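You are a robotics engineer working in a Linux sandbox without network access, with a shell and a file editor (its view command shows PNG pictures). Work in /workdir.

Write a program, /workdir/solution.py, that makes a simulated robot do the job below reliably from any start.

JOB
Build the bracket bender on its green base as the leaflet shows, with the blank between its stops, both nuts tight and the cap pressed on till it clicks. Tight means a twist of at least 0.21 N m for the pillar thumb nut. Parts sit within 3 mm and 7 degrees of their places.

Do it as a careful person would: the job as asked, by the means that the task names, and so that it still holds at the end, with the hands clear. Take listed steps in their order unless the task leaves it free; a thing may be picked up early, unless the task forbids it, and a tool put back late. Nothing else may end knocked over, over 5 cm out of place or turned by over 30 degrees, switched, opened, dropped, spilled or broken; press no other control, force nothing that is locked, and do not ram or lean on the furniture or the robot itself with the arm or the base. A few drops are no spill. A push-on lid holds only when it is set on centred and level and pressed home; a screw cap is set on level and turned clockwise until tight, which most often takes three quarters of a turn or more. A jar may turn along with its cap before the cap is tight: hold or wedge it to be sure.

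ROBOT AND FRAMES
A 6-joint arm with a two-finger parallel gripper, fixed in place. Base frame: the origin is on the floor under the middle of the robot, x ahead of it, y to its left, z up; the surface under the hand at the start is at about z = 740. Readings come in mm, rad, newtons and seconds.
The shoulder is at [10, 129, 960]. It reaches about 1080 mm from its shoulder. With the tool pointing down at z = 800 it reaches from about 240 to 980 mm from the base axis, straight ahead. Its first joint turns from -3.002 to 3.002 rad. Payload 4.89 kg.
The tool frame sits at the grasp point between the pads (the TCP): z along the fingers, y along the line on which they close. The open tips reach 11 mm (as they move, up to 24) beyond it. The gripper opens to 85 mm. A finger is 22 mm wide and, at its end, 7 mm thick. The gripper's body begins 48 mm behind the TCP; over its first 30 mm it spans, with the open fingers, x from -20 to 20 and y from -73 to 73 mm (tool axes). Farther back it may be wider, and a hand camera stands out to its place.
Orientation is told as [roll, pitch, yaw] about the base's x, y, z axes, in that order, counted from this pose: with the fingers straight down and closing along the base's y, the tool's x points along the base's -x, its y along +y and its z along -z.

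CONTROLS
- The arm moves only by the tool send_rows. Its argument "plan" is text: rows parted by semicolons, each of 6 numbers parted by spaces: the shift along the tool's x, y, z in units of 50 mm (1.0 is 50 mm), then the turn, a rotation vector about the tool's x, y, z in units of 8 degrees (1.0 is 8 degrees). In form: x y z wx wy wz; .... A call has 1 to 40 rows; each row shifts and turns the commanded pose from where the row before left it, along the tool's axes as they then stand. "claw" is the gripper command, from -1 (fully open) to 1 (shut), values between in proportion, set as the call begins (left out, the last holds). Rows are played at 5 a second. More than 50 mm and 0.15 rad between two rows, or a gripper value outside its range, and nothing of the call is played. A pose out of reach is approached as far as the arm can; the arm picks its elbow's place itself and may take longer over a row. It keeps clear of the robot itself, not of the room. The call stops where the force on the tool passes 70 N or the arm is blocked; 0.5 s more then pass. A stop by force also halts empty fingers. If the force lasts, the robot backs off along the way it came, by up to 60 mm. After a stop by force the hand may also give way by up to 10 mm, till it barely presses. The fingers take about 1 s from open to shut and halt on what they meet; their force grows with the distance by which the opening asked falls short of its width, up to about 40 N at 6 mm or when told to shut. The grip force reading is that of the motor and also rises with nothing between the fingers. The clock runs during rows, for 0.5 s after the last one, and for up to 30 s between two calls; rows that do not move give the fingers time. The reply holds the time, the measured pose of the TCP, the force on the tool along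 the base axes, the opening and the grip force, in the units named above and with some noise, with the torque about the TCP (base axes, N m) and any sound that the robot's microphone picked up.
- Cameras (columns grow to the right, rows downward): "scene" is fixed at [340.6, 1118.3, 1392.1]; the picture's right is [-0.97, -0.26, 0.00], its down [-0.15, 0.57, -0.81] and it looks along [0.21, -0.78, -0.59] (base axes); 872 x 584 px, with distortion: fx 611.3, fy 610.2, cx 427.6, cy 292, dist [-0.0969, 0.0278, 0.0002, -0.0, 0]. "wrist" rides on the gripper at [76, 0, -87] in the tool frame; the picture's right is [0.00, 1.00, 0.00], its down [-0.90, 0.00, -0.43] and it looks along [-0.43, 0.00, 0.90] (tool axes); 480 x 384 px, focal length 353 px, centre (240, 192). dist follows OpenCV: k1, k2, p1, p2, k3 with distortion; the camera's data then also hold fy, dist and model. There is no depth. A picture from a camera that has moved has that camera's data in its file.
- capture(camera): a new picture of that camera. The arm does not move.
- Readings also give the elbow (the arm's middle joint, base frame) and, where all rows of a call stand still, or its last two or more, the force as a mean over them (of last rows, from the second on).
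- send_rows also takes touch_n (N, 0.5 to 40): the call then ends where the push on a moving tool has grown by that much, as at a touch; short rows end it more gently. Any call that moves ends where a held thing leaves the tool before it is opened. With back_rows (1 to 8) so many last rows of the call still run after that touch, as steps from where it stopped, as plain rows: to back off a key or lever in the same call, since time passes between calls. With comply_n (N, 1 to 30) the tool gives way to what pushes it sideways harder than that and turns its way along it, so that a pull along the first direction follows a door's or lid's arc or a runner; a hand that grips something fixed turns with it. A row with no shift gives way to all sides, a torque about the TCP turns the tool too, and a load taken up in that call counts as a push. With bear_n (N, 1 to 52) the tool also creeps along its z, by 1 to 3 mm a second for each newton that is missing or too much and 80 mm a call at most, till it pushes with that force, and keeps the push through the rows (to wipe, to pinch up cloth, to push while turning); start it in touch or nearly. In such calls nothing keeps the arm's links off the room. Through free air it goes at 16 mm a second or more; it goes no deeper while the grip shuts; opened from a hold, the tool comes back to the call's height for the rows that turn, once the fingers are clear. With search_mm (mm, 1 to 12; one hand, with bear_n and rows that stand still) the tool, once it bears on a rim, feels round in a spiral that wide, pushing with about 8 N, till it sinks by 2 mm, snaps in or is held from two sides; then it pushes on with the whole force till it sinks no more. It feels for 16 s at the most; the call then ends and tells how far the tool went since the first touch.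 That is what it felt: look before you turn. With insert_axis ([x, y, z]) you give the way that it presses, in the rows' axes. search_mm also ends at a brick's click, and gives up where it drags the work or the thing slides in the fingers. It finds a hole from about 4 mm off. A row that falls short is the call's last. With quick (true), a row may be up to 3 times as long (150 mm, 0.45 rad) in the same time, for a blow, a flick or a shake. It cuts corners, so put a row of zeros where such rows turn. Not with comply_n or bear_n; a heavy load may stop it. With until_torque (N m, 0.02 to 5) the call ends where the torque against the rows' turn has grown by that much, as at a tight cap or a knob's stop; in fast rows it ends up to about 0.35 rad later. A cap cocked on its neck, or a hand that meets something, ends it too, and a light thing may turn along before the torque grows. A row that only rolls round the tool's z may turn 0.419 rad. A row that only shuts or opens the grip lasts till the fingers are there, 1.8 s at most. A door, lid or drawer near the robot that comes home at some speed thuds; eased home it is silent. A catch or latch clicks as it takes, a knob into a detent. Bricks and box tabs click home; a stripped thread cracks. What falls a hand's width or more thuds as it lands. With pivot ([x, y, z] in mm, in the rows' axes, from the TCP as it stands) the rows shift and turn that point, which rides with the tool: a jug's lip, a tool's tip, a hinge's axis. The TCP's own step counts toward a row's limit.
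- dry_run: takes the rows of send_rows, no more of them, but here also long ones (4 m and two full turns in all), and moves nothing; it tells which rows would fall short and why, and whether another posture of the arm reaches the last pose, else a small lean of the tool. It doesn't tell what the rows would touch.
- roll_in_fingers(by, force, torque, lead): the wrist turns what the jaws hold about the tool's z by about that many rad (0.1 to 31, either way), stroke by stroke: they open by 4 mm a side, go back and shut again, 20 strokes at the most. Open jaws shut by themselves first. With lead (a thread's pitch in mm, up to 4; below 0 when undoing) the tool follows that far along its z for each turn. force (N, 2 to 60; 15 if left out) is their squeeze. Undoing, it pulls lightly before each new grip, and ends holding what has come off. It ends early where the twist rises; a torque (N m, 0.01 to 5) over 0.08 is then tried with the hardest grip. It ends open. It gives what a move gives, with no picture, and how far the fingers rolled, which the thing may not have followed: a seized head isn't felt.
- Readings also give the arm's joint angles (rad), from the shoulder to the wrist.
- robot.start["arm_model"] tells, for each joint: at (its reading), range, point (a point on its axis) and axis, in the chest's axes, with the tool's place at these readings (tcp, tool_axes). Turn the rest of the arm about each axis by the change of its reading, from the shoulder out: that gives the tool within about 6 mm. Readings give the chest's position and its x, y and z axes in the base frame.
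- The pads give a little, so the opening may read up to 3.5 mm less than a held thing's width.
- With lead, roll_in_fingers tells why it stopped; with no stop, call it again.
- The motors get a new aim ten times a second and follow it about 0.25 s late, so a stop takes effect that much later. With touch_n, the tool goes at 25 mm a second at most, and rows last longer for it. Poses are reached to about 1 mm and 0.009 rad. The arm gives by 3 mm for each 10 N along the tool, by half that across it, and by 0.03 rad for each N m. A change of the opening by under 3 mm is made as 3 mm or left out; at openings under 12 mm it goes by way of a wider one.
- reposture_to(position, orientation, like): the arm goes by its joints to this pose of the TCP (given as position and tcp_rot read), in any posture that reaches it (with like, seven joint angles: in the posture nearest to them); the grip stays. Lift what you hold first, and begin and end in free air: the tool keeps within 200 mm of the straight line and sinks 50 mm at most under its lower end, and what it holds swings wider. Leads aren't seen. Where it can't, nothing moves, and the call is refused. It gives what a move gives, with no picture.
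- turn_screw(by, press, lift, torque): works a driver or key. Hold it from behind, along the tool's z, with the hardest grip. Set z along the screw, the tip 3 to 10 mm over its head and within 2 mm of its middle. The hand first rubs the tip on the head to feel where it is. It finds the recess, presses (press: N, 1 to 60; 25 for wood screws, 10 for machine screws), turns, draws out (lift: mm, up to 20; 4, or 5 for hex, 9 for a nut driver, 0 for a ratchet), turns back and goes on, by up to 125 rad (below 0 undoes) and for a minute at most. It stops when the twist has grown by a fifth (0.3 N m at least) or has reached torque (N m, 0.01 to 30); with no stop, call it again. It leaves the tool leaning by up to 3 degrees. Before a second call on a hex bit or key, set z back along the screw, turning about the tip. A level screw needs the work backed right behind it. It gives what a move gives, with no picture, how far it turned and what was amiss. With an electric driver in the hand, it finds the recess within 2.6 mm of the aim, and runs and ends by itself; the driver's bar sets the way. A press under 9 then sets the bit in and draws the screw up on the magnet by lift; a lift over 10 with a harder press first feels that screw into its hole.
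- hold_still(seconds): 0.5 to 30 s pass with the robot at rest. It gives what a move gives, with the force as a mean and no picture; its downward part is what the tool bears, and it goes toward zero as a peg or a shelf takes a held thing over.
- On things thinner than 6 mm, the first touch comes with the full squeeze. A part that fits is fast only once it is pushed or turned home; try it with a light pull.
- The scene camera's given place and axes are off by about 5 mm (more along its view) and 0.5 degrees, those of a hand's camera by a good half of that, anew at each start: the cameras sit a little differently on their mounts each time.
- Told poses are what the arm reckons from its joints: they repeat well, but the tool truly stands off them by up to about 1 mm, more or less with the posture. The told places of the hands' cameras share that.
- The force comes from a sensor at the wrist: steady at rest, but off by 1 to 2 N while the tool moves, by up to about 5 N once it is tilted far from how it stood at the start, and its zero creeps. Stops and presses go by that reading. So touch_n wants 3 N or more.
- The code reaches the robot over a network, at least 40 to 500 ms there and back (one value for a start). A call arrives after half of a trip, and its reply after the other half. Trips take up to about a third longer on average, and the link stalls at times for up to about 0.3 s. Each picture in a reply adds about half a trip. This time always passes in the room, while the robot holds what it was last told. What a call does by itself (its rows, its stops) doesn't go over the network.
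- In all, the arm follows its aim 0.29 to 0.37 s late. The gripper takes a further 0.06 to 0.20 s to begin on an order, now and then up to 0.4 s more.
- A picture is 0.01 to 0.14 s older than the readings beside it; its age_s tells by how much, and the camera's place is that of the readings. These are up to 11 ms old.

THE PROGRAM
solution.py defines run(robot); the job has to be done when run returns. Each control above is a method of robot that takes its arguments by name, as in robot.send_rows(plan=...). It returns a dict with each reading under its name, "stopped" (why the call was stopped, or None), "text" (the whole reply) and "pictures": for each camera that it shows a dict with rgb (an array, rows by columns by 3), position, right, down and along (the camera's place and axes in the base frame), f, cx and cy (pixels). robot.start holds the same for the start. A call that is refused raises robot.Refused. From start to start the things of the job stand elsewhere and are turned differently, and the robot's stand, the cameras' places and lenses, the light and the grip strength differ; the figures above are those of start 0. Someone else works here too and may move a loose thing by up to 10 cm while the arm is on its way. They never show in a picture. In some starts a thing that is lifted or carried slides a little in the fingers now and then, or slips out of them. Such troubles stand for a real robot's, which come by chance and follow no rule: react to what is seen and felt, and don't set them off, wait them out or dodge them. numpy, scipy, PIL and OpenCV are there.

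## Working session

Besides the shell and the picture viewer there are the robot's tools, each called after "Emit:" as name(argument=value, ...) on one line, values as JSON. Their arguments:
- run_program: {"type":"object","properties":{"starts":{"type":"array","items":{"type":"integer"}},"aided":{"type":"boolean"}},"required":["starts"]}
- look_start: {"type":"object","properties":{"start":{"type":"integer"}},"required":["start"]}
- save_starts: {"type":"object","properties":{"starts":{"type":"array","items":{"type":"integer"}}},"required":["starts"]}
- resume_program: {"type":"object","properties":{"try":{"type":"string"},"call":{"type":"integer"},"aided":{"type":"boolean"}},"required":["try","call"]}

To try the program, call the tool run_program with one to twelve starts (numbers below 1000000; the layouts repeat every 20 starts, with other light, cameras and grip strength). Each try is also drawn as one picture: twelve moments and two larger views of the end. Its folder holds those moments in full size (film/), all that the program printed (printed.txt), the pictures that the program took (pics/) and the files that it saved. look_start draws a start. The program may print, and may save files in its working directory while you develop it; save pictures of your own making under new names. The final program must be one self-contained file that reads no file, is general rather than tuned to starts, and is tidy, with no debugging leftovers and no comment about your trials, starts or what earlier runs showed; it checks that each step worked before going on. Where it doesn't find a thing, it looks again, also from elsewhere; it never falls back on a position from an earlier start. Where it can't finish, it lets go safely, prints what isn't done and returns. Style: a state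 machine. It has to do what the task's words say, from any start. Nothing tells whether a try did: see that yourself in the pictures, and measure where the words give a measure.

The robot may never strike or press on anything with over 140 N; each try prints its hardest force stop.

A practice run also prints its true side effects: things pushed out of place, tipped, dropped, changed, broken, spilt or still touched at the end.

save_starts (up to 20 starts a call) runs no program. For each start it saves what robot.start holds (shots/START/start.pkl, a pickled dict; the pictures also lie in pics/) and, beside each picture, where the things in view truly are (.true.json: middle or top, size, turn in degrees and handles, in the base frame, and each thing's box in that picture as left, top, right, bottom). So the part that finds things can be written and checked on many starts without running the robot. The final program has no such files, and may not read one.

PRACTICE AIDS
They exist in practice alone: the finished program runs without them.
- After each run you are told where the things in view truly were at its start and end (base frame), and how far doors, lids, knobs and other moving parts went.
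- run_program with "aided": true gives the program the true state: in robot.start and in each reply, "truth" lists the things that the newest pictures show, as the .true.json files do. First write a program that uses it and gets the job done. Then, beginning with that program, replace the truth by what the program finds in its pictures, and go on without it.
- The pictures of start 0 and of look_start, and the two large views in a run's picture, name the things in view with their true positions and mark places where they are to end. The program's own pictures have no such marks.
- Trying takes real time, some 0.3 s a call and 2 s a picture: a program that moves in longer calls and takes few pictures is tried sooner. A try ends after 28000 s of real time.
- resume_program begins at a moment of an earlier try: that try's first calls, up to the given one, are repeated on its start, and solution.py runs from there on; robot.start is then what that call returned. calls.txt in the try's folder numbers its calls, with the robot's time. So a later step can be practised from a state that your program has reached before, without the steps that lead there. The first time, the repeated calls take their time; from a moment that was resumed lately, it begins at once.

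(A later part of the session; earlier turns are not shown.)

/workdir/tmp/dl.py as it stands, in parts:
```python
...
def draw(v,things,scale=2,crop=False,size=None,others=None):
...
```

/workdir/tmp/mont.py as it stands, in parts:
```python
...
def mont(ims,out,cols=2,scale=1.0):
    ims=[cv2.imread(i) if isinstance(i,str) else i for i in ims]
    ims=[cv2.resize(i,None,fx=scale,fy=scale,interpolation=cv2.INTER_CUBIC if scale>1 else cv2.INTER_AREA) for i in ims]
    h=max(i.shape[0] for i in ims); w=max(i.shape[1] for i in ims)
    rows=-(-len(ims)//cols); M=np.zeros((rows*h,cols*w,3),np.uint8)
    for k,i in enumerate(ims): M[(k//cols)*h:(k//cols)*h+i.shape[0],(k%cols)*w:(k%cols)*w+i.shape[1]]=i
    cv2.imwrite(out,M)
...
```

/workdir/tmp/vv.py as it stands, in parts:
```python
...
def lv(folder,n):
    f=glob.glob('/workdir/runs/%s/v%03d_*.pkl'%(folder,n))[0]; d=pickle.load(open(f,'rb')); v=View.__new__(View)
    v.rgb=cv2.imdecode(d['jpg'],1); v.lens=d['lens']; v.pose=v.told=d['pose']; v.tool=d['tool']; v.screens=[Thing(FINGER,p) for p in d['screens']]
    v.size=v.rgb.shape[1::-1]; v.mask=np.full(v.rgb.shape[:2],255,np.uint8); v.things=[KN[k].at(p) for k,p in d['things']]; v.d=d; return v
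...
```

```bash
cd /workdir; cat src/80_build.py
```

```text
# ---------------------------------------------------------------- the job

class Builder:
    """The state machine. Each state does one thing, checks it and returns the next state."""

    def __init__(self, robot):
        self.robot, self.arm = robot, Arm(robot)
        self.bench = Bench(self.arm)
        self.planner = Planner(self.bench)
        self.todo, self.troubles, self.hunts = list(STEPS), 0, 0
        self.part = self.grip = self.load = self.slant = self.landing = None

    @property
    def step(self):
        return self.todo[0]

    def run(self, state):
        while state:
            log("%s t=%.0f cpu=%.0f call=%d" % (state.__name__.upper(), self.arm.reply["time_s"], time.process_time(), LOG["calls"]), *([self.step.kind.name, self.step.x] if self.todo else []))  # dev
            snapshot(self, state)  # dev
            try:
                state = state()
            except (Trouble, self.robot.Refused) as trouble:
                print(f"{state.__name__}: {trouble}"[:110])
                log("TROUBLE", trouble)  # dev
                self.troubles += 1
                state = self.recover if self.troubles < 4 else None if state == self.give_up else self.give_up
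            except Exception as e:  # dev
                log(traceback.format_exc())  # dev
                print("CRASH", repr(e)[:80])  # dev
                return  # dev

    # Getting to know the bench

    def find_base(self):
        bench = self.bench
        if self.troubles:
            self.arm.go(turn(z=0.4 * (-1) ** self.troubles) @ hand_down(420, 0, TABLE_Z + 420))
        views = [bench.picture("scene"), bench.picture()]
        seeds = patches(BASE, views, (500, 150), 750, 1)
        bench.boards = patches(DIE_BOARD, views, seeds[0].middle, 520, 2) if seeds else []
        if len(bench.boards) < 2:
            raise Trouble("the base and the two boards are not in sight")
        bench.base = seeds[0]
        view = bench.look(bench.base.pose[:3, 3], 440)
        for seed in patches(BASE, [view], bench.base.middle, 250, 1):
            bench.base = fit(slide(seed, [view], (16, 16, 0, 0, 0, 0.08)), [view], slack=(20, 20, 5, 0.02, 0.02, 0.5))
        if support(bench.base, [view]) < 0.4:
            raise Trouble("the green patch is not the base")
        return self.find_boards

    def find_boards(self):
        bench, kinds = self.bench, [DIE_BOARD, PUNCH_BOARD]
        views = [bench.look(board.pose[:3, 3], 440) for board in bench.boards]
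        for number, view in enumerate(views):
            seeds = patches(DIE_BOARD, [view], bench.boards[number].middle, 260, 1)
            score, board = best_board(seeds[0], view, kinds) if seeds else (0, None)
            log("  board", ps(board), score)  # dev
            if score < 0.5:
                raise Trouble("a patch of wood is not one of the boards")
            bench.boards[number] = board
            kinds.remove(board.kind)
        return self.find_leaflet

    def find_leaflet(self):
        bench, back = self.bench, self.bench.backward()
        ahead = np.array([np.cos(back), np.sin(back), 0])
        bench.leaflet = next(laid(LEAFLET, LEAFLET.rests[0], bench.table + 2, [0]))
        upright = bench.leaflet.pose
        bench.leaflet.pose = shift(*bench.base.middle[:2] + 220 * ahead[:2]) @ turn(z=back) @ upright
        view = bench.look(bench.leaflet.middle, 480, back, 0.25 * np.cross(ahead, UP)[:2])
        view.explain(bench.things(bench.leaflet), [])
        choices = [LEAFLET.at(turn(z=back + yaw) @ upright) for yaw in spread(-0.3, 0.3, 0.03)]
        for seed in itertools.islice(Relief([view], bench.leaflet.middle, 400, 3.5).peaks(choices), 1):
            leaflet = fit(slide(seed, [view], (10, 10, 0, 0, 0, 0.04)), [view])
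            log("  leaflet", ps(leaflet), support(leaflet, [view]), apart(leaflet.pose, bench.leaflet.pose))  # dev
            if support(leaflet, [view]) > 0.3 and apart(leaflet.pose, bench.leaflet.pose) < 120:
                bench.leaflet = leaflet
        return self.adjust_camera

    def adjust_camera(self):
        bench, back = self.bench, self.bench.backward()
        ahead, left = turn(z=back)[:2, :2].T
        views = [bench.look(bench.base.pose[:3, 3], distance, back + yaw, swing) for distance, yaw, swing in (
            (240, 0, (0, 0)), (240, 1.4, (0, 0)), (240, -1.4, (0, 0)), (240, 0, 0.4 * ahead), (240, 0, -0.4 * ahead),
            (240, 0, 0.35 * left), (340, 0, (0, 0)))]
        found = calibrate(views, bench.base)
        offset = found and pads_offset(views)
        if offset is None:
            raise Trouble("the base and the fingers are not clear in the pictures")
        bench.correction, bench.base = found
        self.arm.offset, self.arm.aim = self.arm.offset @ offset, self.arm.aim @ offset
        bench.table = bench.base.pose[2, 3] + BASE.shape.low[2]
        log("  base", ps(bench.base), bench.table)  # dev
        return self.find_parts

    def find_parts(self):
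        for board in self.bench.boards:
            self.bench.scan(board.middle, [home[0] for home in HOMES[board.kind]])
        self.troubles = 0
        return self.choose

    def hunt(self):
        """Looks for parts whose places are not known: where one was last, then all over the bench."""
        bench = self.bench
        home = next(board for board in bench.boards if any(entry[0] is self.step.kind for entry in HOMES[board.kind]))
        front = bench.base.middle - 220 * turn(z=bench.backward())[:3, 0]
        places = [home.middle, bench.base.middle, front, *(board.middle for board in bench.boards if board is not home)]
        places = ([] if self.part is None else [self.part.middle]) + places
        rounds, number = divmod(self.hunts, len(places))
        if rounds > 1:
            return self.give_up
        self.hunts += 1
        bench.scan(places[number], [step.kind for step in self.todo], twist=0.8 * rounds)
        return self.choose

    # One part

    def choose(self):
        if not self.todo:
            return self.finish
        parts = [part for part in self.bench.loose if part.kind is self.step.kind]
        if not parts or self.hunts < 2 and len(parts) < sum(step.kind is self.step.kind for step in self.todo):
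            return self.hunt
        self.part = min(parts, key=lambda part: (round(lean(part.pose)), apart(part.pose, self.bench.base.pose)))
        self.grip, self.load, self.slant = self.planner.plan(self.part, self.step)
        return self.aim

    def aim(self):
        """Looks at the part from just over its grip, and moves the grip to where the part really is."""
        bench, part, grip = self.bench, self.part, self.grip
        bench.travel(grip.tool @ shift(z=-60), width=min(85, grip.opening + 30))
        view, others = bench.picture(), bench.things(part)
        seen = fit(part, [view], others, slack=(5, 5, 0.05, 0.001, 0.001, 0.2), reaches=(6, 4, 2.5, 1.5, 1.2))
        score = verdict(seen, [view], others)
        log("  aim", ps(seen), score, dp(part.pose, seen.pose))  # dev
        keep("aim", view, others + [seen])  # dev
        if score < 0.35:
            bench.loose.remove(part)
            raise Trouble(f"the {part.kind.name} is not where it was")
        change = seen.pose @ inverse(part.pose)
        self.grip, part.pose = grip._replace(tool=change @ grip.tool), seen.pose
        return self.take

    def take(self):
        arm, bench, part, (tool, width, opening, _) = self.arm, self.bench, self.part, self.grip
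        arm.go(tool @ shift(z=-min(55, 8 + 2 * part.shape.size)), width=opening)
        bench.loose.remove(part)
        growth = tip_reach(width) - tip_reach(opening)
        scant = part.hull[:, 2].max() - carry(tool, [0, 0, tip_reach(width)])[2] < 2
        if arm.creep(tool @ shift(z=(growth + 3) * scant), 6, 2.5, tool[:3, 2]):
            log("  floor", dp(tool, arm.pose))  # dev
            if (inverse(tool) @ arm.pose)[2, 3] < -2.5:
                raise Trouble(f"the fingers met something beside the {part.kind.name}")
            arm.play([arm.aim @ shift(z=-growth - 3.4), arm.aim @ shift(z=-growth - 0.4)])
        elif scant:
            arm.play([tool])
        log("  at", dp(tool, arm.pose), arm.width)  # dev
        x, _, z = (inverse(arm.pose) @ tool)[:3, 3]
        arm.set_width(0)
        log("  shut", arm.width, arm.reply["grip_force"], arm.reply["ft_force"])  # dev
        if not -4 < arm.width - width < 1.5:
            raise Trouble(f"the fingers did not shut on the {part.kind.name}")
        bench.load = self.load.at(shift(x, 0, z) @ self.load.pose)
        if arm.creep(shift(z=21) @ arm.aim, 25, 3):
            raise Trouble(f"the {part.kind.name} does not come up")
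        log("  lifted", arm.width, arm.reply["ft_force"], arm.reply["ft_torque"])  # dev
        return self.bring if self.slant is None else self.park

    def holding(self):
        return self.bench.load is not None and -4 < self.arm.width - self.grip.width < 1.5

    def see_load(self, view):
        """Checks in a picture that the part is in the hand, and how it has slid or swung there."""
        bench, held, axes = self.bench, self.bench.carried(), view.tool[:3, :3]
        if not self.holding():
            raise Trouble(f"the {held.kind.name} has left the fingers")
        large = held.shape.size > LARGE
        sunk = slide(held.at(shift(z=-5) @ held.pose), [view], (0, 0, 6, 0, 0, 0))
        swung = slide(held, [view], (5, 0, 8, 0, 0.12 if large else 0.25, 0), axes=axes)
        tight, loose = (0.3, 0.1, 0.3, 0.002, 0.002, 0.002), (2, 0.3, 2, 0.002, 0.1, 0.004)
        tried = [(fit(guess, [view], slack=slack, axes=axes), doubt / (4 if large else 1))
                 for guess, slack, doubt in ((held, tight, 0), (sunk, tight, 0.06), (swung, loose, 0.16))]
        best = max(tried, key=lambda pair: support(pair[0], [view]) - pair[1])[0]
        for t, _ in tried: log("  load", "*" if t is best else " ", support(t, [view]), (t.middle - held.middle) @ axes, np.degrees(rotvec(inverse(view.tool) @ t.pose @ inverse(held.pose) @ view.tool)), self.arm.width)  # dev
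        keep("load", view, bench.things() + [held])  # dev
        bench.load = held.at(inverse(view.tool) @ best.pose)

    def see_base(self, views, part):
        """Fits the base, and the part that guides the present one, to close pictures."""
        bench = self.bench
        for thing in [bench.base] + [thing for thing in bench.built if thing.kind is self.step.on]:
            others = bench.things(thing) + [part]
            seen = fit(thing, views, others, slack=(0.7, 0.7, 0.05, 0.0003, 0.0003, 0.004))
            log("  guide", thing.kind.name, support(seen, views, others), dp(thing.pose, seen.pose))  # dev
            if support(seen, views, others) > 0.12:
                change = seen.pose @ inverse(thing.pose)
                for moved in [thing] + (bench.built if thing is bench.base else []):
                    moved.pose = change @ moved.pose

    def park(self):
        """Puts the part down on free table, where it can be gripped better."""
        arm, bench = self.arm, self.bench
        landing = self.planner.parking(bench.load, self.grip.width, self.slant)
        if landing is None:
            raise Trouble("there is no free table")
        bench.travel(shift(z=20) @ landing[0])
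        self.see_load(bench.picture())
        low = bench.carried().hull[:, 2].min() - bench.table
        touched = arm.creep(shift(z=-low - 3) @ arm.aim, 5)
        log("  parked", touched, bench.carried().hull[:, 2].min() - bench.table)  # dev
        self.part = bench.load.at(shift(*(arm.pose - landing[0])[:2, 3]) @ landing[0] @ self.load.pose)
        arm.set_width(min(85, self.grip.width + 16))
        bench.load = None
        bench.loose.append(self.part)
        arm.go(arm.aim @ shift(z=-50), exact=False)
        return self.choose

    def bring(self):
        """Takes the part over its place and looks at both."""
        bench, step = self.bench, self.step
        landing = self.planner.fitting(bench.load, self.grip.width, step)
        if landing is None:
            raise Trouble(f"the hand has no room to fit the {step.kind.name}")
        tool, short = landing
        bench.travel(shift(z=step.entry - step.z + 15) @ tool)
        view = bench.picture()
        self.see_load(view)
        self.see_base([view], bench.carried())
        place = min(self.planner.places(step), key=lambda pose: abs(pose - tool @ bench.load.pose)[:3, :3].sum())
        self.landing = place @ inverse(bench.load.pose), short
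        return self.insert

    def insert(self):
        arm, step, (tool, short) = self.arm, self.step, self.landing
        depth = step.entry - step.z
        arm.go(shift(z=depth + 13) @ tool)
        touched = arm.creep(shift(z=depth + 3) @ tool, 6, 2.5)
        log("  start", touched, dp(arm.aim, arm.pose))  # dev
        if not touched:
            arm.aim = arm.pose
            touched = arm.creep(shift(z=short or -2.5) @ tool, 8)
        log("  bottom", touched, (arm.pose - tool)[:3, 3], short, arm.reply["ft_force"])  # dev
        if step.kind is NUT:
            return self.tighten
        if touched and (arm.pose - tool)[2, 3] > (depth - 3 if step.kind is CAP else short + 2.5):
            arm.bear(11, search_mm=4)
            log("  SEARCH", (arm.pose - tool)[:3, 3])  # dev
        if not self.holding() or (arm.pose - tool)[2, 3] > depth - 3:
            raise Trouble(f"the {step.kind.name} does not go in")
        return self.press if step.kind is CAP else self.release

    def tighten(self):
        arm, tool = self.arm, self.landing[0]
        for _ in range(4):
            arm.call("roll_in_fingers", by=20, force=15, torque=0.3, lead=1.25)
            log("  roll", (arm.pose - tool)[:3, 3], arm.width, {k: v for k, v in arm.reply.items() if k not in ("text", "pictures", "position", "tcp_rot", "joint angles", "elbow", "chest position", "chest axes", "truth")})  # dev
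            if arm.reply["stopped"]:
                break
        return self.release

    def press(self):
        arm, tool = self.arm, self.landing[0]
        arm.set_width(self.grip.width + 7)
        arm.go(shift(z=45) @ arm.aim, exact=False)
        arm.set_width(0)
        top = carry(tool @ self.bench.load.pose, [0, 0, CAP.height])
        goal = shift(*top - carry(tool, [0, 0, tip_reach(0)])) @ tool
        touched = arm.creep(shift(z=-3) @ goal, 6)
        log("  cap top", touched, (arm.pose - goal)[:3, 3], arm.reply.get("heard"))  # dev
        for force in (15, 25, 35):
            heard = arm.bear(force, 2)
            log("  cap pressed", force, heard, (arm.pose - goal)[:3, 3])  # dev
            if "click" in heard:
                break
        arm.go(shift(z=10) @ arm.aim, exact=False)
        return self.release

    def release(self):
        arm, bench = self.arm, self.bench
        arm.set_width(self.grip.width + 7)
        self.part, bench.load = bench.load.at(self.landing[0] @ bench.load.pose), None
        arm.go(arm.aim @ shift(z=-45), exact=False)
        return self.check

    def check(self):
        """Looks whether the part sits in its place, and from two sides if the first picture leaves a doubt."""
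        arm, bench, part = self.arm, self.bench, self.part
        tool, width = shift(z=15) @ arm.aim, min(85, self.grip.width + 40)
        arm.go(tool, width=width if bench.room(tool, width) > 3 else None)
        views, others = [bench.picture()], bench.things()
        self.see_base(views, part)
        part = part.at(min(self.planner.places(self.step), key=lambda pose: abs(pose - part.pose)[:3, :3].sum()))
        play = 1.0 if part.kind in (PLATE, BLANK) else 0.3
        for second_look in (False, True):
            if second_look:
                views = [bench.look(part.middle, 185, bench.backward() + side) for side in (-0.9, 0.9)]
            seated = fit(part, views, others, slack=(play, play, 0.3, 0.002, 0.002, 0.02))
            raised = slide(part.at(shift(z=22) @ part.pose), views, (0, 0, 22, 0, 0, 0), others)
            raised = fit(raised, views, others, slack=(play, play, 3, 0.05, 0.05, 0.02))
            scores = [support(guess, views, others) for guess in (seated, raised)]
            log("  check", scores[0], dp(part.pose, seated.pose), "raised", scores[1], dp(part.pose, raised.pose))  # dev
            keep("check", views[-1], others + [seated])  # dev
            stuck = scores[1] > scores[0] + 0.05 and raised.middle[2] - part.middle[2] > 3
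            if scores[0] > 0.33 and not stuck:
                bench.built.append(part.at(shift(*(seated.middle - part.middle)[:2]) @ part.pose))
                self.todo.pop(0)
                self.part, self.troubles, self.hunts = None, 0, 0
                return self.choose
        if stuck and scores[1] > 0.45:
            bench.loose.append(raised)
        raise Trouble(f"the {part.kind.name} is not in its place")

    # Trouble and the end

    def recover(self):
        arm, bench = self.arm, self.bench
        if not bench.loose and not bench.built:
            return self.find_base
        if self.holding():
            arm.go(shift(z=40) @ arm.aim, exact=False)
            return self.bring if self.slant is None else self.park
        if bench.load is not None:
            self.part, bench.load = bench.carried(), None
        elif self.grip is not None:
            arm.set_width(max(arm.width, self.grip.opening))
        arm.go(arm.aim @ shift(z=-40), exact=False)
        self.hunts = 0
        return self.choose

    def give_up(self):
        print("Not done:", ", ".join(step.kind.name for step in self.todo))

    def finish(self):
        self.arm.go(shift(z=100) @ self.arm.aim, exact=False)
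        print("done")


def run(robot):
    resumed = restore(robot)  # dev
    if resumed: return resumed[0].run(resumed[1])  # dev
    builder = Builder(robot)
    builder.run(builder.find_base)
```

```bash
cd /workdir; ls runs/015_start22 | head -100 | tr '\n' ' '; echo; grep -n "nut" runs/015_start22/log.txt | head -30; tail -n 75 runs/015_start22/log.txt | cut -c1-330
```

```text
calls.pkl calls.txt film film.png first.pkl log.txt pics printed.txt replies.txt solution.py states.pkl v001_scan.pkl v002_scan.pkl v003_scan.pkl v004_scan.pkl v005_scan.pkl v006_scan.pkl v007_scan.pkl v008_scan.pkl v009_scan.pkl v010_scan.pkl v011_scan.pkl v012_scan.pkl v013_close.pkl v014_close.pkl v015_aim.pkl v016_load.pkl v017_check.pkl v018_aim.pkl v019_load.pkl v020_check.pkl v021_aim.pkl v022_load.pkl v023_check.pkl v024_aim.pkl v025_load.pkl v026_check.pkl v027_aim.pkl v028_load.pkl v029_check.pkl v030_aim.pkl v031_load.pkl v032_check.pkl v033_aim.pkl v034_load.pkl v035_check.pkl v036_aim.pkl v037_load.pkl v038_check.pkl v039_aim.pkl v040_load.pkl v041_check.pkl v042_aim.pkl v043_load.pkl v044_check.pkl v045_aim.pkl v046_load.pkl v047_check.pkl v048_aim.pkl v049_load.pkl v050_check.pkl v051_aim.pkl v052_load.pkl v053_check.pkl v054_aim.pkl v055_load.pkl v056_check.pkl v057_aim.pkl v058_load.pkl v059_check.pkl v060_aim.pkl v061_load.pkl v062_check.pkl v063_check.pkl v064_aim.pkl v065_load.pkl v066_check.pkl v067_check.pkl v068_scan.pkl v069_scan.pkl v070_scan.pkl v071_scan.pkl v072_scan.pkl v073_scan.pkl v074_aim.pkl v075_load.pkl v076_check.pkl v077_check.pkl v078_scan.pkl v079_scan.pkl v080_scan.pkl v081_scan.pkl v082_scan.pkl v083_scan.pkl 
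36:  found nut (598.6 -47.3 757.2) L0.0 Y-89.1 0.87
37:  found nut (526.6 -47.3 757.2) L0.0 Y-88.7 0.87
427:CHOOSE t=761 cpu=32 call=315 nut -90.00
428:  plan nut (598.6 -47.3 757.2) L0.0 Y-89.1 tilt 0.00 slant None open 42 room 12.00 lean 0.00 short 0.00 load [ 0.    0.   29.77]
429:AIM t=761 cpu=32 call=315 nut -90.00
430:  aim nut (598.4 -47.0 757.2) L0.0 Y-89.0 0.75 (-0.27 -0.14 -0.00 | -0.0 -0.0 0.0)
432:TAKE t=767 cpu=32 call=317 nut -90.00
436:BRING t=778 cpu=32 call=321 nut -90.00
442:INSERT t=783 cpu=32 call=323 nut -90.00
445:TIGHTEN t=791 cpu=32 call=326 nut -90.00
447:RELEASE t=812 cpu=32 call=327 nut -90.00
448:CHECK t=815 cpu=32 call=329 nut -90.00
454:TROUBLE the nut is not in its place
455:RECOVER t=828 cpu=32 call=335 nut -90.00
456:CHOOSE t=831 cpu=32 call=337 nut -90.00
457:HUNT t=831 cpu=32 call=337 nut -90.00
464:  found nut (601.7 328.3 771.6) L90.0 Y-84.5 0.59
465:CHOOSE t=852 cpu=38 call=349 nut -90.00
466:  plan nut (526.6 -47.3 757.2) L0.0 Y-88.7 tilt 0.00 slant None open 42 room 12.00 lean 0.00 short 0.00 load [ 0.   -0.   29.77]
467:AIM t=852 cpu=38 call=349 nut -90.00
468:  aim nut (526.3 -47.0 757.2) L0.0 Y-88.7 0.73 (-0.32 -0.28 -0.00 | 0.0 0.0 0.0)
470:TAKE t=863 cpu=38 call=351 nut -90.00
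474:BRING t=874 cpu=38 call=355 nut -90.00
480:INSERT t=879 cpu=38 call=357 nut -90.00
483:TIGHTEN t=888 cpu=38 call=360 nut -90.00
485:RELEASE t=909 cpu=38 call=361 nut -90.00
486:CHECK t=912 cpu=38 call=363 nut -90.00
492:TROUBLE the nut is not in its place
493:RECOVER t=925 cpu=39 call=369 nut -90.00
494:CHOOSE t=928 cpu=39 call=371 nut -90.00
  shut 27.60 28.90 [0.6, 0.3, -0.1]
  lifted 27.60 [1.0, 0.0, 0.1] [0.01, 0.12, -0.02]
BRING t=778 cpu=32 call=321 nut -90.00
  load * 0.64 [-0.07 -0.14 -0.07] [-0.01 -0.   -0.  ] 27.60
  load   0.64 [ 0.02 -0.14 -0.22] [-0.01 -0.   -0.  ] 27.60
  load   0.63 [-0.84 -0.18  0.82] [-0.   -0.81  0.  ] 27.60
  [v065 load]
  guide base 0.23 (0.37 -0.01 0.00 | 0.0 0.0 -0.3)
INSERT t=783 cpu=32 call=323 nut -90.00
  start False (-0.46 -0.69 -0.19 | 0.2 0.1 0.1)
  bottom True [0.   0.6  6.68] 0.00 [0.3, -0.6, 0.1]
TIGHTEN t=791 cpu=32 call=326 nut -90.00
  roll [-3.46 -3.11  7.99] 0.00 {'stopped': 'the grip shut on nothing', 'time_s': 812.4, 'ft_force': [0.5, 0.3, 0.6], 'mean force': [0.52, 0.21, 0.04], 'ft_torque': [-0.02, 0.05, -0.01], 'width': 0.0, 'grip_force': 22.1, 'fingers rolled': 2.618, 'strokes': 2}
RELEASE t=812 cpu=32 call=327 nut -90.00
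CHECK t=815 cpu=32 call=329 nut -90.00
  guide base 0.21 (-0.51 -0.80 0.00 | 0.0 -0.0 0.0)
  check 0.11 (-0.01 -0.01 -0.00 | 0.0 0.0 0.0) raised 0.15 (-0.06 -1.16 47.44 | -1.3 -0.6 0.0)
  [v066 check]
  check 0.08 (0.00 0.09 0.07 | -0.0 -0.0 -0.0) raised 0.12 (-0.14 -0.83 46.57 | 0.6 -0.3 -0.0)
  [v067 check]
TROUBLE the nut is not in its place
RECOVER t=828 cpu=32 call=335 nut -90.00
CHOOSE t=831 cpu=32 call=337 nut -90.00
HUNT t=831 cpu=32 call=337 nut -90.00
  [v068 scan]
  [v069 scan]
  [v070 scan]
  [v071 scan]
  [v072 scan]
  [v073 scan]
  found nut (601.7 328.3 771.6) L90.0 Y-84.5 0.59
CHOOSE t=852 cpu=38 call=349 nut -90.00
  plan nut (526.6 -47.3 757.2) L0.0 Y-88.7 tilt 0.00 slant None open 42 room 12.00 lean 0.00 short 0.00 load [ 0.   -0.   29.77]
AIM t=852 cpu=38 call=349 nut -90.00
  aim nut (526.3 -47.0 757.2) L0.0 Y-88.7 0.73 (-0.32 -0.28 -0.00 | 0.0 0.0 0.0)
  [v074 aim]
TAKE t=863 cpu=38 call=351 nut -90.00
  at (0.60 -0.38 -1.30 | -0.3 -0.1 -0.1) 42.00
  shut 27.20 28.60 [0.5, 0.0, 0.7]
  lifted 27.20 [0.5, 1.1, -0.9] [-0.13, 0.06, -0.03]
BRING t=874 cpu=38 call=355 nut -90.00
  load * 0.60 [-0.59 -0.07 -0.3 ] [ 0.    0.01 -0.  ] 27.20
  load   0.58 [-0.22 -0.07 -0.94] [-0.    0.01 -0.  ] 27.20
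  load   0.61 [-1.28 -0.11  0.47] [ 0.01 -0.37  0.  ] 27.20
  [v075 load]
  guide base 0.06 (0.13 -0.88 0.02 | -0.0 0.0 -0.2)
INSERT t=879 cpu=38 call=357 nut -90.00
  start False (-0.48 0.03 0.46 | 0.5 -0.1 0.2)
  bottom False [-0.57  0.82 -4.42] 0.00 [0.6, 0.5, -0.7]
TIGHTEN t=888 cpu=38 call=360 nut -90.00
  roll [-1.33 -0.59 -9.31] 0.00 {'stopped': 'the grip shut on nothing', 'time_s': 909.3, 'ft_force': [0.2, -0.3, 0.6], 'mean force': [0.33, -0.44, 0.17], 'ft_torque': [0.05, 0.02, -0.01], 'width': 0.0, 'grip_force': 22.9, 'fingers rolled': 2.618, 'strokes': 2}
RELEASE t=909 cpu=38 call=361 nut -90.00
CHECK t=912 cpu=38 call=363 nut -90.00
  guide base 0.15 (0.41 -0.72 0.02 | -0.0 0.0 -0.2)
  check 0.27 (0.01 0.00 0.04 | -0.0 -0.0 0.2) raised 0.21 (-0.10 -0.83 13.83 | 0.1 0.1 -0.1)
  [v076 check]
  check 0.23 (-0.07 0.04 0.10 | 0.0 -0.0 -0.0) raised 0.23 (-0.12 0.06 0.95 | 0.6 0.0 0.1)
  [v077 check]
TROUBLE the nut is not in its place
RECOVER t=925 cpu=39 call=369 nut -90.00
CHOOSE t=928 cpu=39 call=371 nut -90.00
HUNT t=928 cpu=39 call=371 nut -90.00
  [v078 scan]
  [v079 scan]
  [v080 scan]
  [v081 scan]
  [v082 scan]
  [v083 scan]
  found nut (673.2 318.2 762.3) L90.0 Y96.5 0.62
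CHOOSE t=948 cpu=42 call=383 nut -90.00
TROUBLE there is no room to grip the nut
RECOVER t=948 cpu=45 call=383 nut -90.00
CHOOSE t=958 cpu=45 call=385 nut -90.00
TROUBLE there is no room to grip the nut
GIVE_UP t=958 cpu=48 call=385 nut -90.00
```

```bash
cd /workdir; cat tmp/vv.py tmp/t24.py tmp/ed.py; grep -A1 -E "^(32[0-9]) " runs/015_start22/replies.txt | cut -c1-700
```

```text
# vv.py folder cols scale n1 n2 ... [crop] [raw]: montage of kept views with overlays
from dl import *
def lv(folder,n):
    f=glob.glob('/workdir/runs/%s/v%03d_*.pkl'%(folder,n))[0]; d=pickle.load(open(f,'rb')); v=View.__new__(View)
    v.rgb=cv2.imdecode(d['jpg'],1); v.lens=d['lens']; v.pose=v.told=d['pose']; v.tool=d['tool']; v.screens=[Thing(FINGER,p) for p in d['screens']]
    v.size=v.rgb.shape[1::-1]; v.mask=np.full(v.rgb.shape[:2],255,np.uint8); v.things=[KN[k].at(p) for k,p in d['things']]; v.d=d; return v
if __name__=='__main__':
    a=sys.argv[1:]; ims=[]
    for n in [int(x) for x in a[3:] if x.isdigit()]:
        v=lv(a[0],n); s=float(a[2])
        if 'crop' in a:
            im=draw(v,v.things[-1:],4,crop=25,size=int(s),others=v.things)
            if 'both' in a:
                p=v.project(v.edges_of(v.things[-1],v.things[:-1])[0]); lo=np.maximum(p.min(0)-25,0).astype(int); hi=(p.max(0)+25).astype(int)
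                ims.append(cv2.resize(v.rgb[lo[1]:hi[1],lo[0]:hi[0],::-1],im.shape[1::-1],interpolation=cv2.INTER_CUBIC))
        else: im=draw(v,[] if 'raw' in a else v.things,s)
        cv2.putText(im,str(n),(3,14),0,.5,(0,0,255),1); ims.append(im)
    mont(ims,'/workdir/tmp/a.png',int(a[1]))
# t24.py folder kind x y z n... : crops round a true place
from vv import *
f=sys.argv[1]; p=np.array(sys.argv[2:5],float); ims=[]
for n in sys.argv[5:]:
    v=lv(f,int(n)); q=v.project(p); 
    if (q>0).all() and (q<v.size).all():
        im=cv2.warpAffine(v.rgb[:,:,::-1],np.array([[4,0,160-4*q[0]],[0,4,160-4*q[1]]]),(320,320),flags=cv2.INTER_CUBIC); cv2.putText(im,n,(3,14),0,.5,(0,0,255),1); ims.append(im)
mont(ims,'a.png',4)
def sub(f,a,b):
    f='/workdir/src/'+f+'.py'; s=open(f).read(); assert s.count(a)==1,(f,a,s.count(a)); open(f,'w').write(s.replace(a,b))
def func(f,name,new):
    """replace a def/class (any indent) by name"""
    import re
    f='/workdir/src/'+f+'.py'; L=open(f).read().split('\n')
    idx=[i for i,l in enumerate(L) if re.match(r'\s*(def|class) %s\b'%name,l)]; assert len(idx)==1,(f,name,idx)
    i=idx[0]; ind=len(L[i])-len(L[i].lstrip()); j=i+1
    while j<len(L) and (not L[j].strip() or len(L[j])-len(L[j].lstrip())>ind): j+=1
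    while not L[j-1].strip(): j-=1
    open(f,'w').write('\n'.join(L[:i]+(new.strip('\n').split('\n') if new.strip() else [])+L[j:]))
320 send_rows {'plan': 1, 'claw': 1.0}
   time_s: 775.7 | position: [597.4, -47.6, 778.7] | tcp_rot: [-0.003, -0.005, -0.372] | ft_force: [0.6, 0.3, -0.1] | mean force: [0.92, -0.03, 0.05] | ft_torque: [-0.03, 0.05, 0.02] | width: 27.6 | grip_force: 28.9 | joint angles: [-0.337, 0.471, 0.0, 2.047, 2.524, 1.574, 0.035] | elbow: [245.0, -56.9, 1339.1] | joints allow a turn about the tool's z of: [2.967, -2.967] | chest position: [0.0, -0.1, 959.9] | chest axes: [[1.0, 0.0, 0.0], [0.0, 1.0, 0.0], [0.0, 0.0, 1.0]]
321 send_rows {'plan': 7, 'touch_n': 25}
   time_s: 777.9 | position: [597.2, -47.3, 799.5] | tcp_rot: [-0.003, -0.005, -0.372] | ft_force: [1.0, 0.0, 0.1] | ft_torque: [0.01, 0.12, -0.02] | width: 27.6 | grip_force: 28.2 | joint angles: [-0.337, 0.428, 0.0, 2.039, 2.47, 1.574, 0.035] | elbow: [229.2, -52.2, 1347.1] | joints allow a turn about the tool's z of: [2.967, -2.967] | chest position: [0.0, -0.1, 959.9] | chest axes: [[1.0, 0.0, 0.0], [0.0, 1.0, 0.0], [0.0, 0.0, 1.0]]
322 send_rows {'plan': 20}
   time_s: 783.0 | position: [523.0, 361.2, 892.5] | tcp_rot: [-0.005, -0.001, 0.351] | ft_force: [0.6, -0.3, 0.0] | mean force: [0.8, -0.13, -0.06] | ft_torque: [0.03, 0.08, -0.02] | width: 27.6 | grip_force: 28.8 | joint angles: [0.435, 0.36, 0.0, 1.819, 2.178, 1.576, 0.084] | elbow: [193.2, 69.1, 1358.2] | joints allow a turn about the tool's z of: [2.967, -3.142] | chest position: [0.0, -0.1, 959.9] | chest axes: [[1.0, 0.0, 0.0], [0.0, 1.0, 0.0], [0.0, 0.0, 1.0]]
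324 send_rows {'plan': 6}
   time_s: 785.6 | position: [535.1, 361.7, 893.7] | tcp_rot: [-0.004, 0.002, 0.34] | ft_force: [0.3, -0.4, -0.9] | mean force: [0.35, -0.26, -0.58] | ft_torque: [0.06, 0.01, -0.01] | width: 27.6 | grip_force: 28.6 | joint angles: [0.426, 0.379, 0.0, 1.784, 2.162, 1.574, 0.086] | elbow: [199.8, 71.0, 1355.1] | joints allow a turn about the tool's z of: [2.967, -3.142] | chest position: [0.0, -0.1, 959.9] | chest axes: [[1.0, 0.0, 0.0], [0.0, 1.0, 0.0], [0.0, 0.0, 1.0]]
325 send_rows {'plan': 4, 'touch_n': 6}
   time_s: 787.3 | position: [535.7, 361.8, 883.7] | tcp_rot: [-0.004, 0.002, 0.34] | ft_force: [1.1, 0.4, -0.7] | ft_torque: [-0.04, 0.16, -0.02] | width: 27.6 | grip_force: 28.2 | joint angles: [0.426, 0.393, 0.0, 1.794, 2.185, 1.574, 0.086] | elbow: [204.9, 74.0, 1353.2] | joints allow a turn about the tool's z of: [2.967, -3.142] | chest position: [0.0, -0.1, 959.9] | chest axes: [[1.0, 0.0, 0.0], [0.0, 1.0, 0.0], [0.0, 0.0, 1.0]]
326 send_rows {'plan': 18, 'touch_n': 8}
   time_s: 790.8 | position: [535.0, 362.9, 870.8] | tcp_rot: [-0.004, 0.002, 0.34] | ft_force: [0.3, -0.6, 0.1] | ft_torque: [0.09, 0.03, -0.04] | width: 27.2 | grip_force: 28.9 | joint angles: [0.428, 0.412, 0.0, 1.805, 2.215, 1.574, 0.087] | elbow: [211.9, 77.1, 1349.1] | joints allow a turn about the tool's z of: [2.967, -3.142] | chest position: [0.0, -0.1, 959.9] | chest axes: [[1.0, 0.0, 0.0], [0.0, 1.0, 0.0], [0.0, 0.0, 1.0]] | stopped in row 14: the force on the tool changed by as much as was asked; the commanded pose now lies on the row's line, as far along as the tool got
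327 roll_in_fingers {'by': 20, 'force': 15, 'torque': 0.3, 'lead': 1.25}
   time_s: 812.4 | position: [532.1, 359.4, 872.1] | tcp_rot: [0.007, -0.005, 0.869] | ft_force: [0.5, 0.3, 0.6] | mean force: [0.52, 0.21, 0.04] | ft_torque: [-0.02, 0.05, -0.01] | width: 0.0 | grip_force: 22.1 | joint angles: [0.419, 0.4, 0.0, 1.822, 2.224, 1.562, -0.449] | elbow: [207.9, 74.1, 1352.1] | chest position: [0.0, -0.1, 959.9] | chest axes: [[1.0, 0.0, 0.0], [0.0, 1.0, 0.0], [0.0, 0.0, 1.0]] | fingers rolled: 2.618 | strokes: 2 | stopped: the grip shut on nothing
328 send_rows {'plan': 1, 'claw': 0.17647058823529416}
   time_s: 814.0 | position: [532.0, 359.4, 872.1] | tcp_rot: [0.007, -0.005, 0.869] | ft_force: [0.3, 0.3, -0.5] | mean force: [0.33, 0.14, -0.11] | ft_torque: [-0.01, 0.01, -0.01] | width: 34.8 | grip_force: 0.0 | joint angles: [0.419, 0.4, 0.0, 1.822, 2.224, 1.562, -0.449] | elbow: [207.9, 74.1, 1352.1] | joints allow a turn about the tool's z of: [3.491, -2.618] | chest position: [0.0, -0.1, 959.9] | chest axes: [[1.0, 0.0, 0.0], [0.0, 1.0, 0.0], [0.0, 0.0, 1.0]]
329 send_rows {'plan': 2}
   time_s: 815.3 | position: [532.0, 359.3, 917.3] | tcp_rot: [0.007, -0.005, 0.869] | ft_force: [0.5, 0.1, -1.3] | ft_torque: [-0.02, 0.05, -0.03] | width: 34.8 | grip_force: 0.1 | joint angles: [0.419, 0.339, 0.0, 1.773, 2.114, 1.562, -0.449] | elbow: [185.9, 64.0, 1361.0] | joints allow a turn about the tool's z of: [3.491, -2.618] | chest position: [0.0, -0.1, 959.9] | chest axes: [[1.0, 0.0, 0.0], [0.0, 1.0, 0.0], [0.0, 0.0, 1.0]]
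```

```bash
cd /workdir/tmp; python vv.py 015_start22 3 1.2 61 62 63 64 65 66
```

```text
(no output)
```

View /workdir/tmp/a.png

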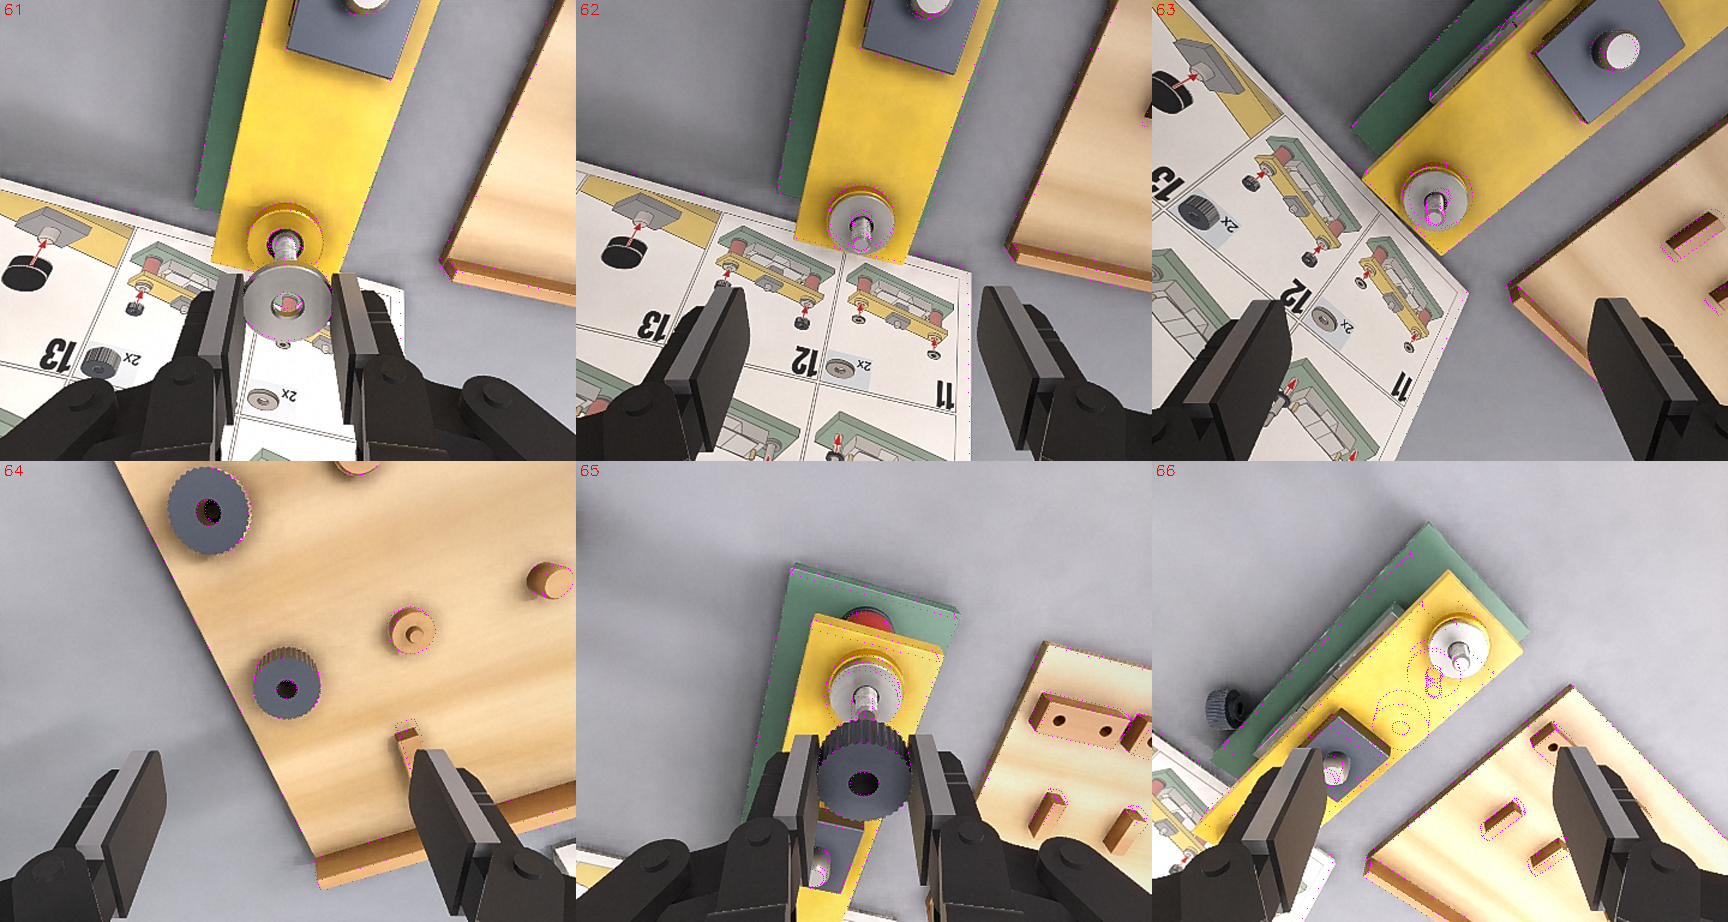

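```bash
cd /workdir/tmp; cat > t30.py <<'E'
from vv import *
ims=[]
for f,n in (('015_start22',65),('015_start22',75),('015_start22',62)):
    v=lv(f,n)
    for th in ([],v.things):
        im=draw(v,th,4); ims.append(im[4*120:4*330,4*170:4*320])
mont(ims,'a.png',6)
E
python t30.py; ls ../runs/015_start22/film; cat ../runs/015_start22/printed.txt | cut -c1-600 | tail -20; tail -5 ../runs/015_start22/calls.txt
```

```text
00_0s.png
01_35s.png
02_61s.png
03_118s.png
04_167s.png
05_243s.png
06_306s.png
07_425s.png
08_583s.png
09_761s.png
10_863s.png
11_958s.png
check: the nut is not in its place
check: the nut is not in its place
choose: there is no room to grip the nut
choose: there is no room to grip the nut
Not done: nut, nut, cap
381 945.4 s capture
382 948.4 s send_rows
383 948.6 s capture
384 956.5 s send_rows
385 957.6 s send_rows
```

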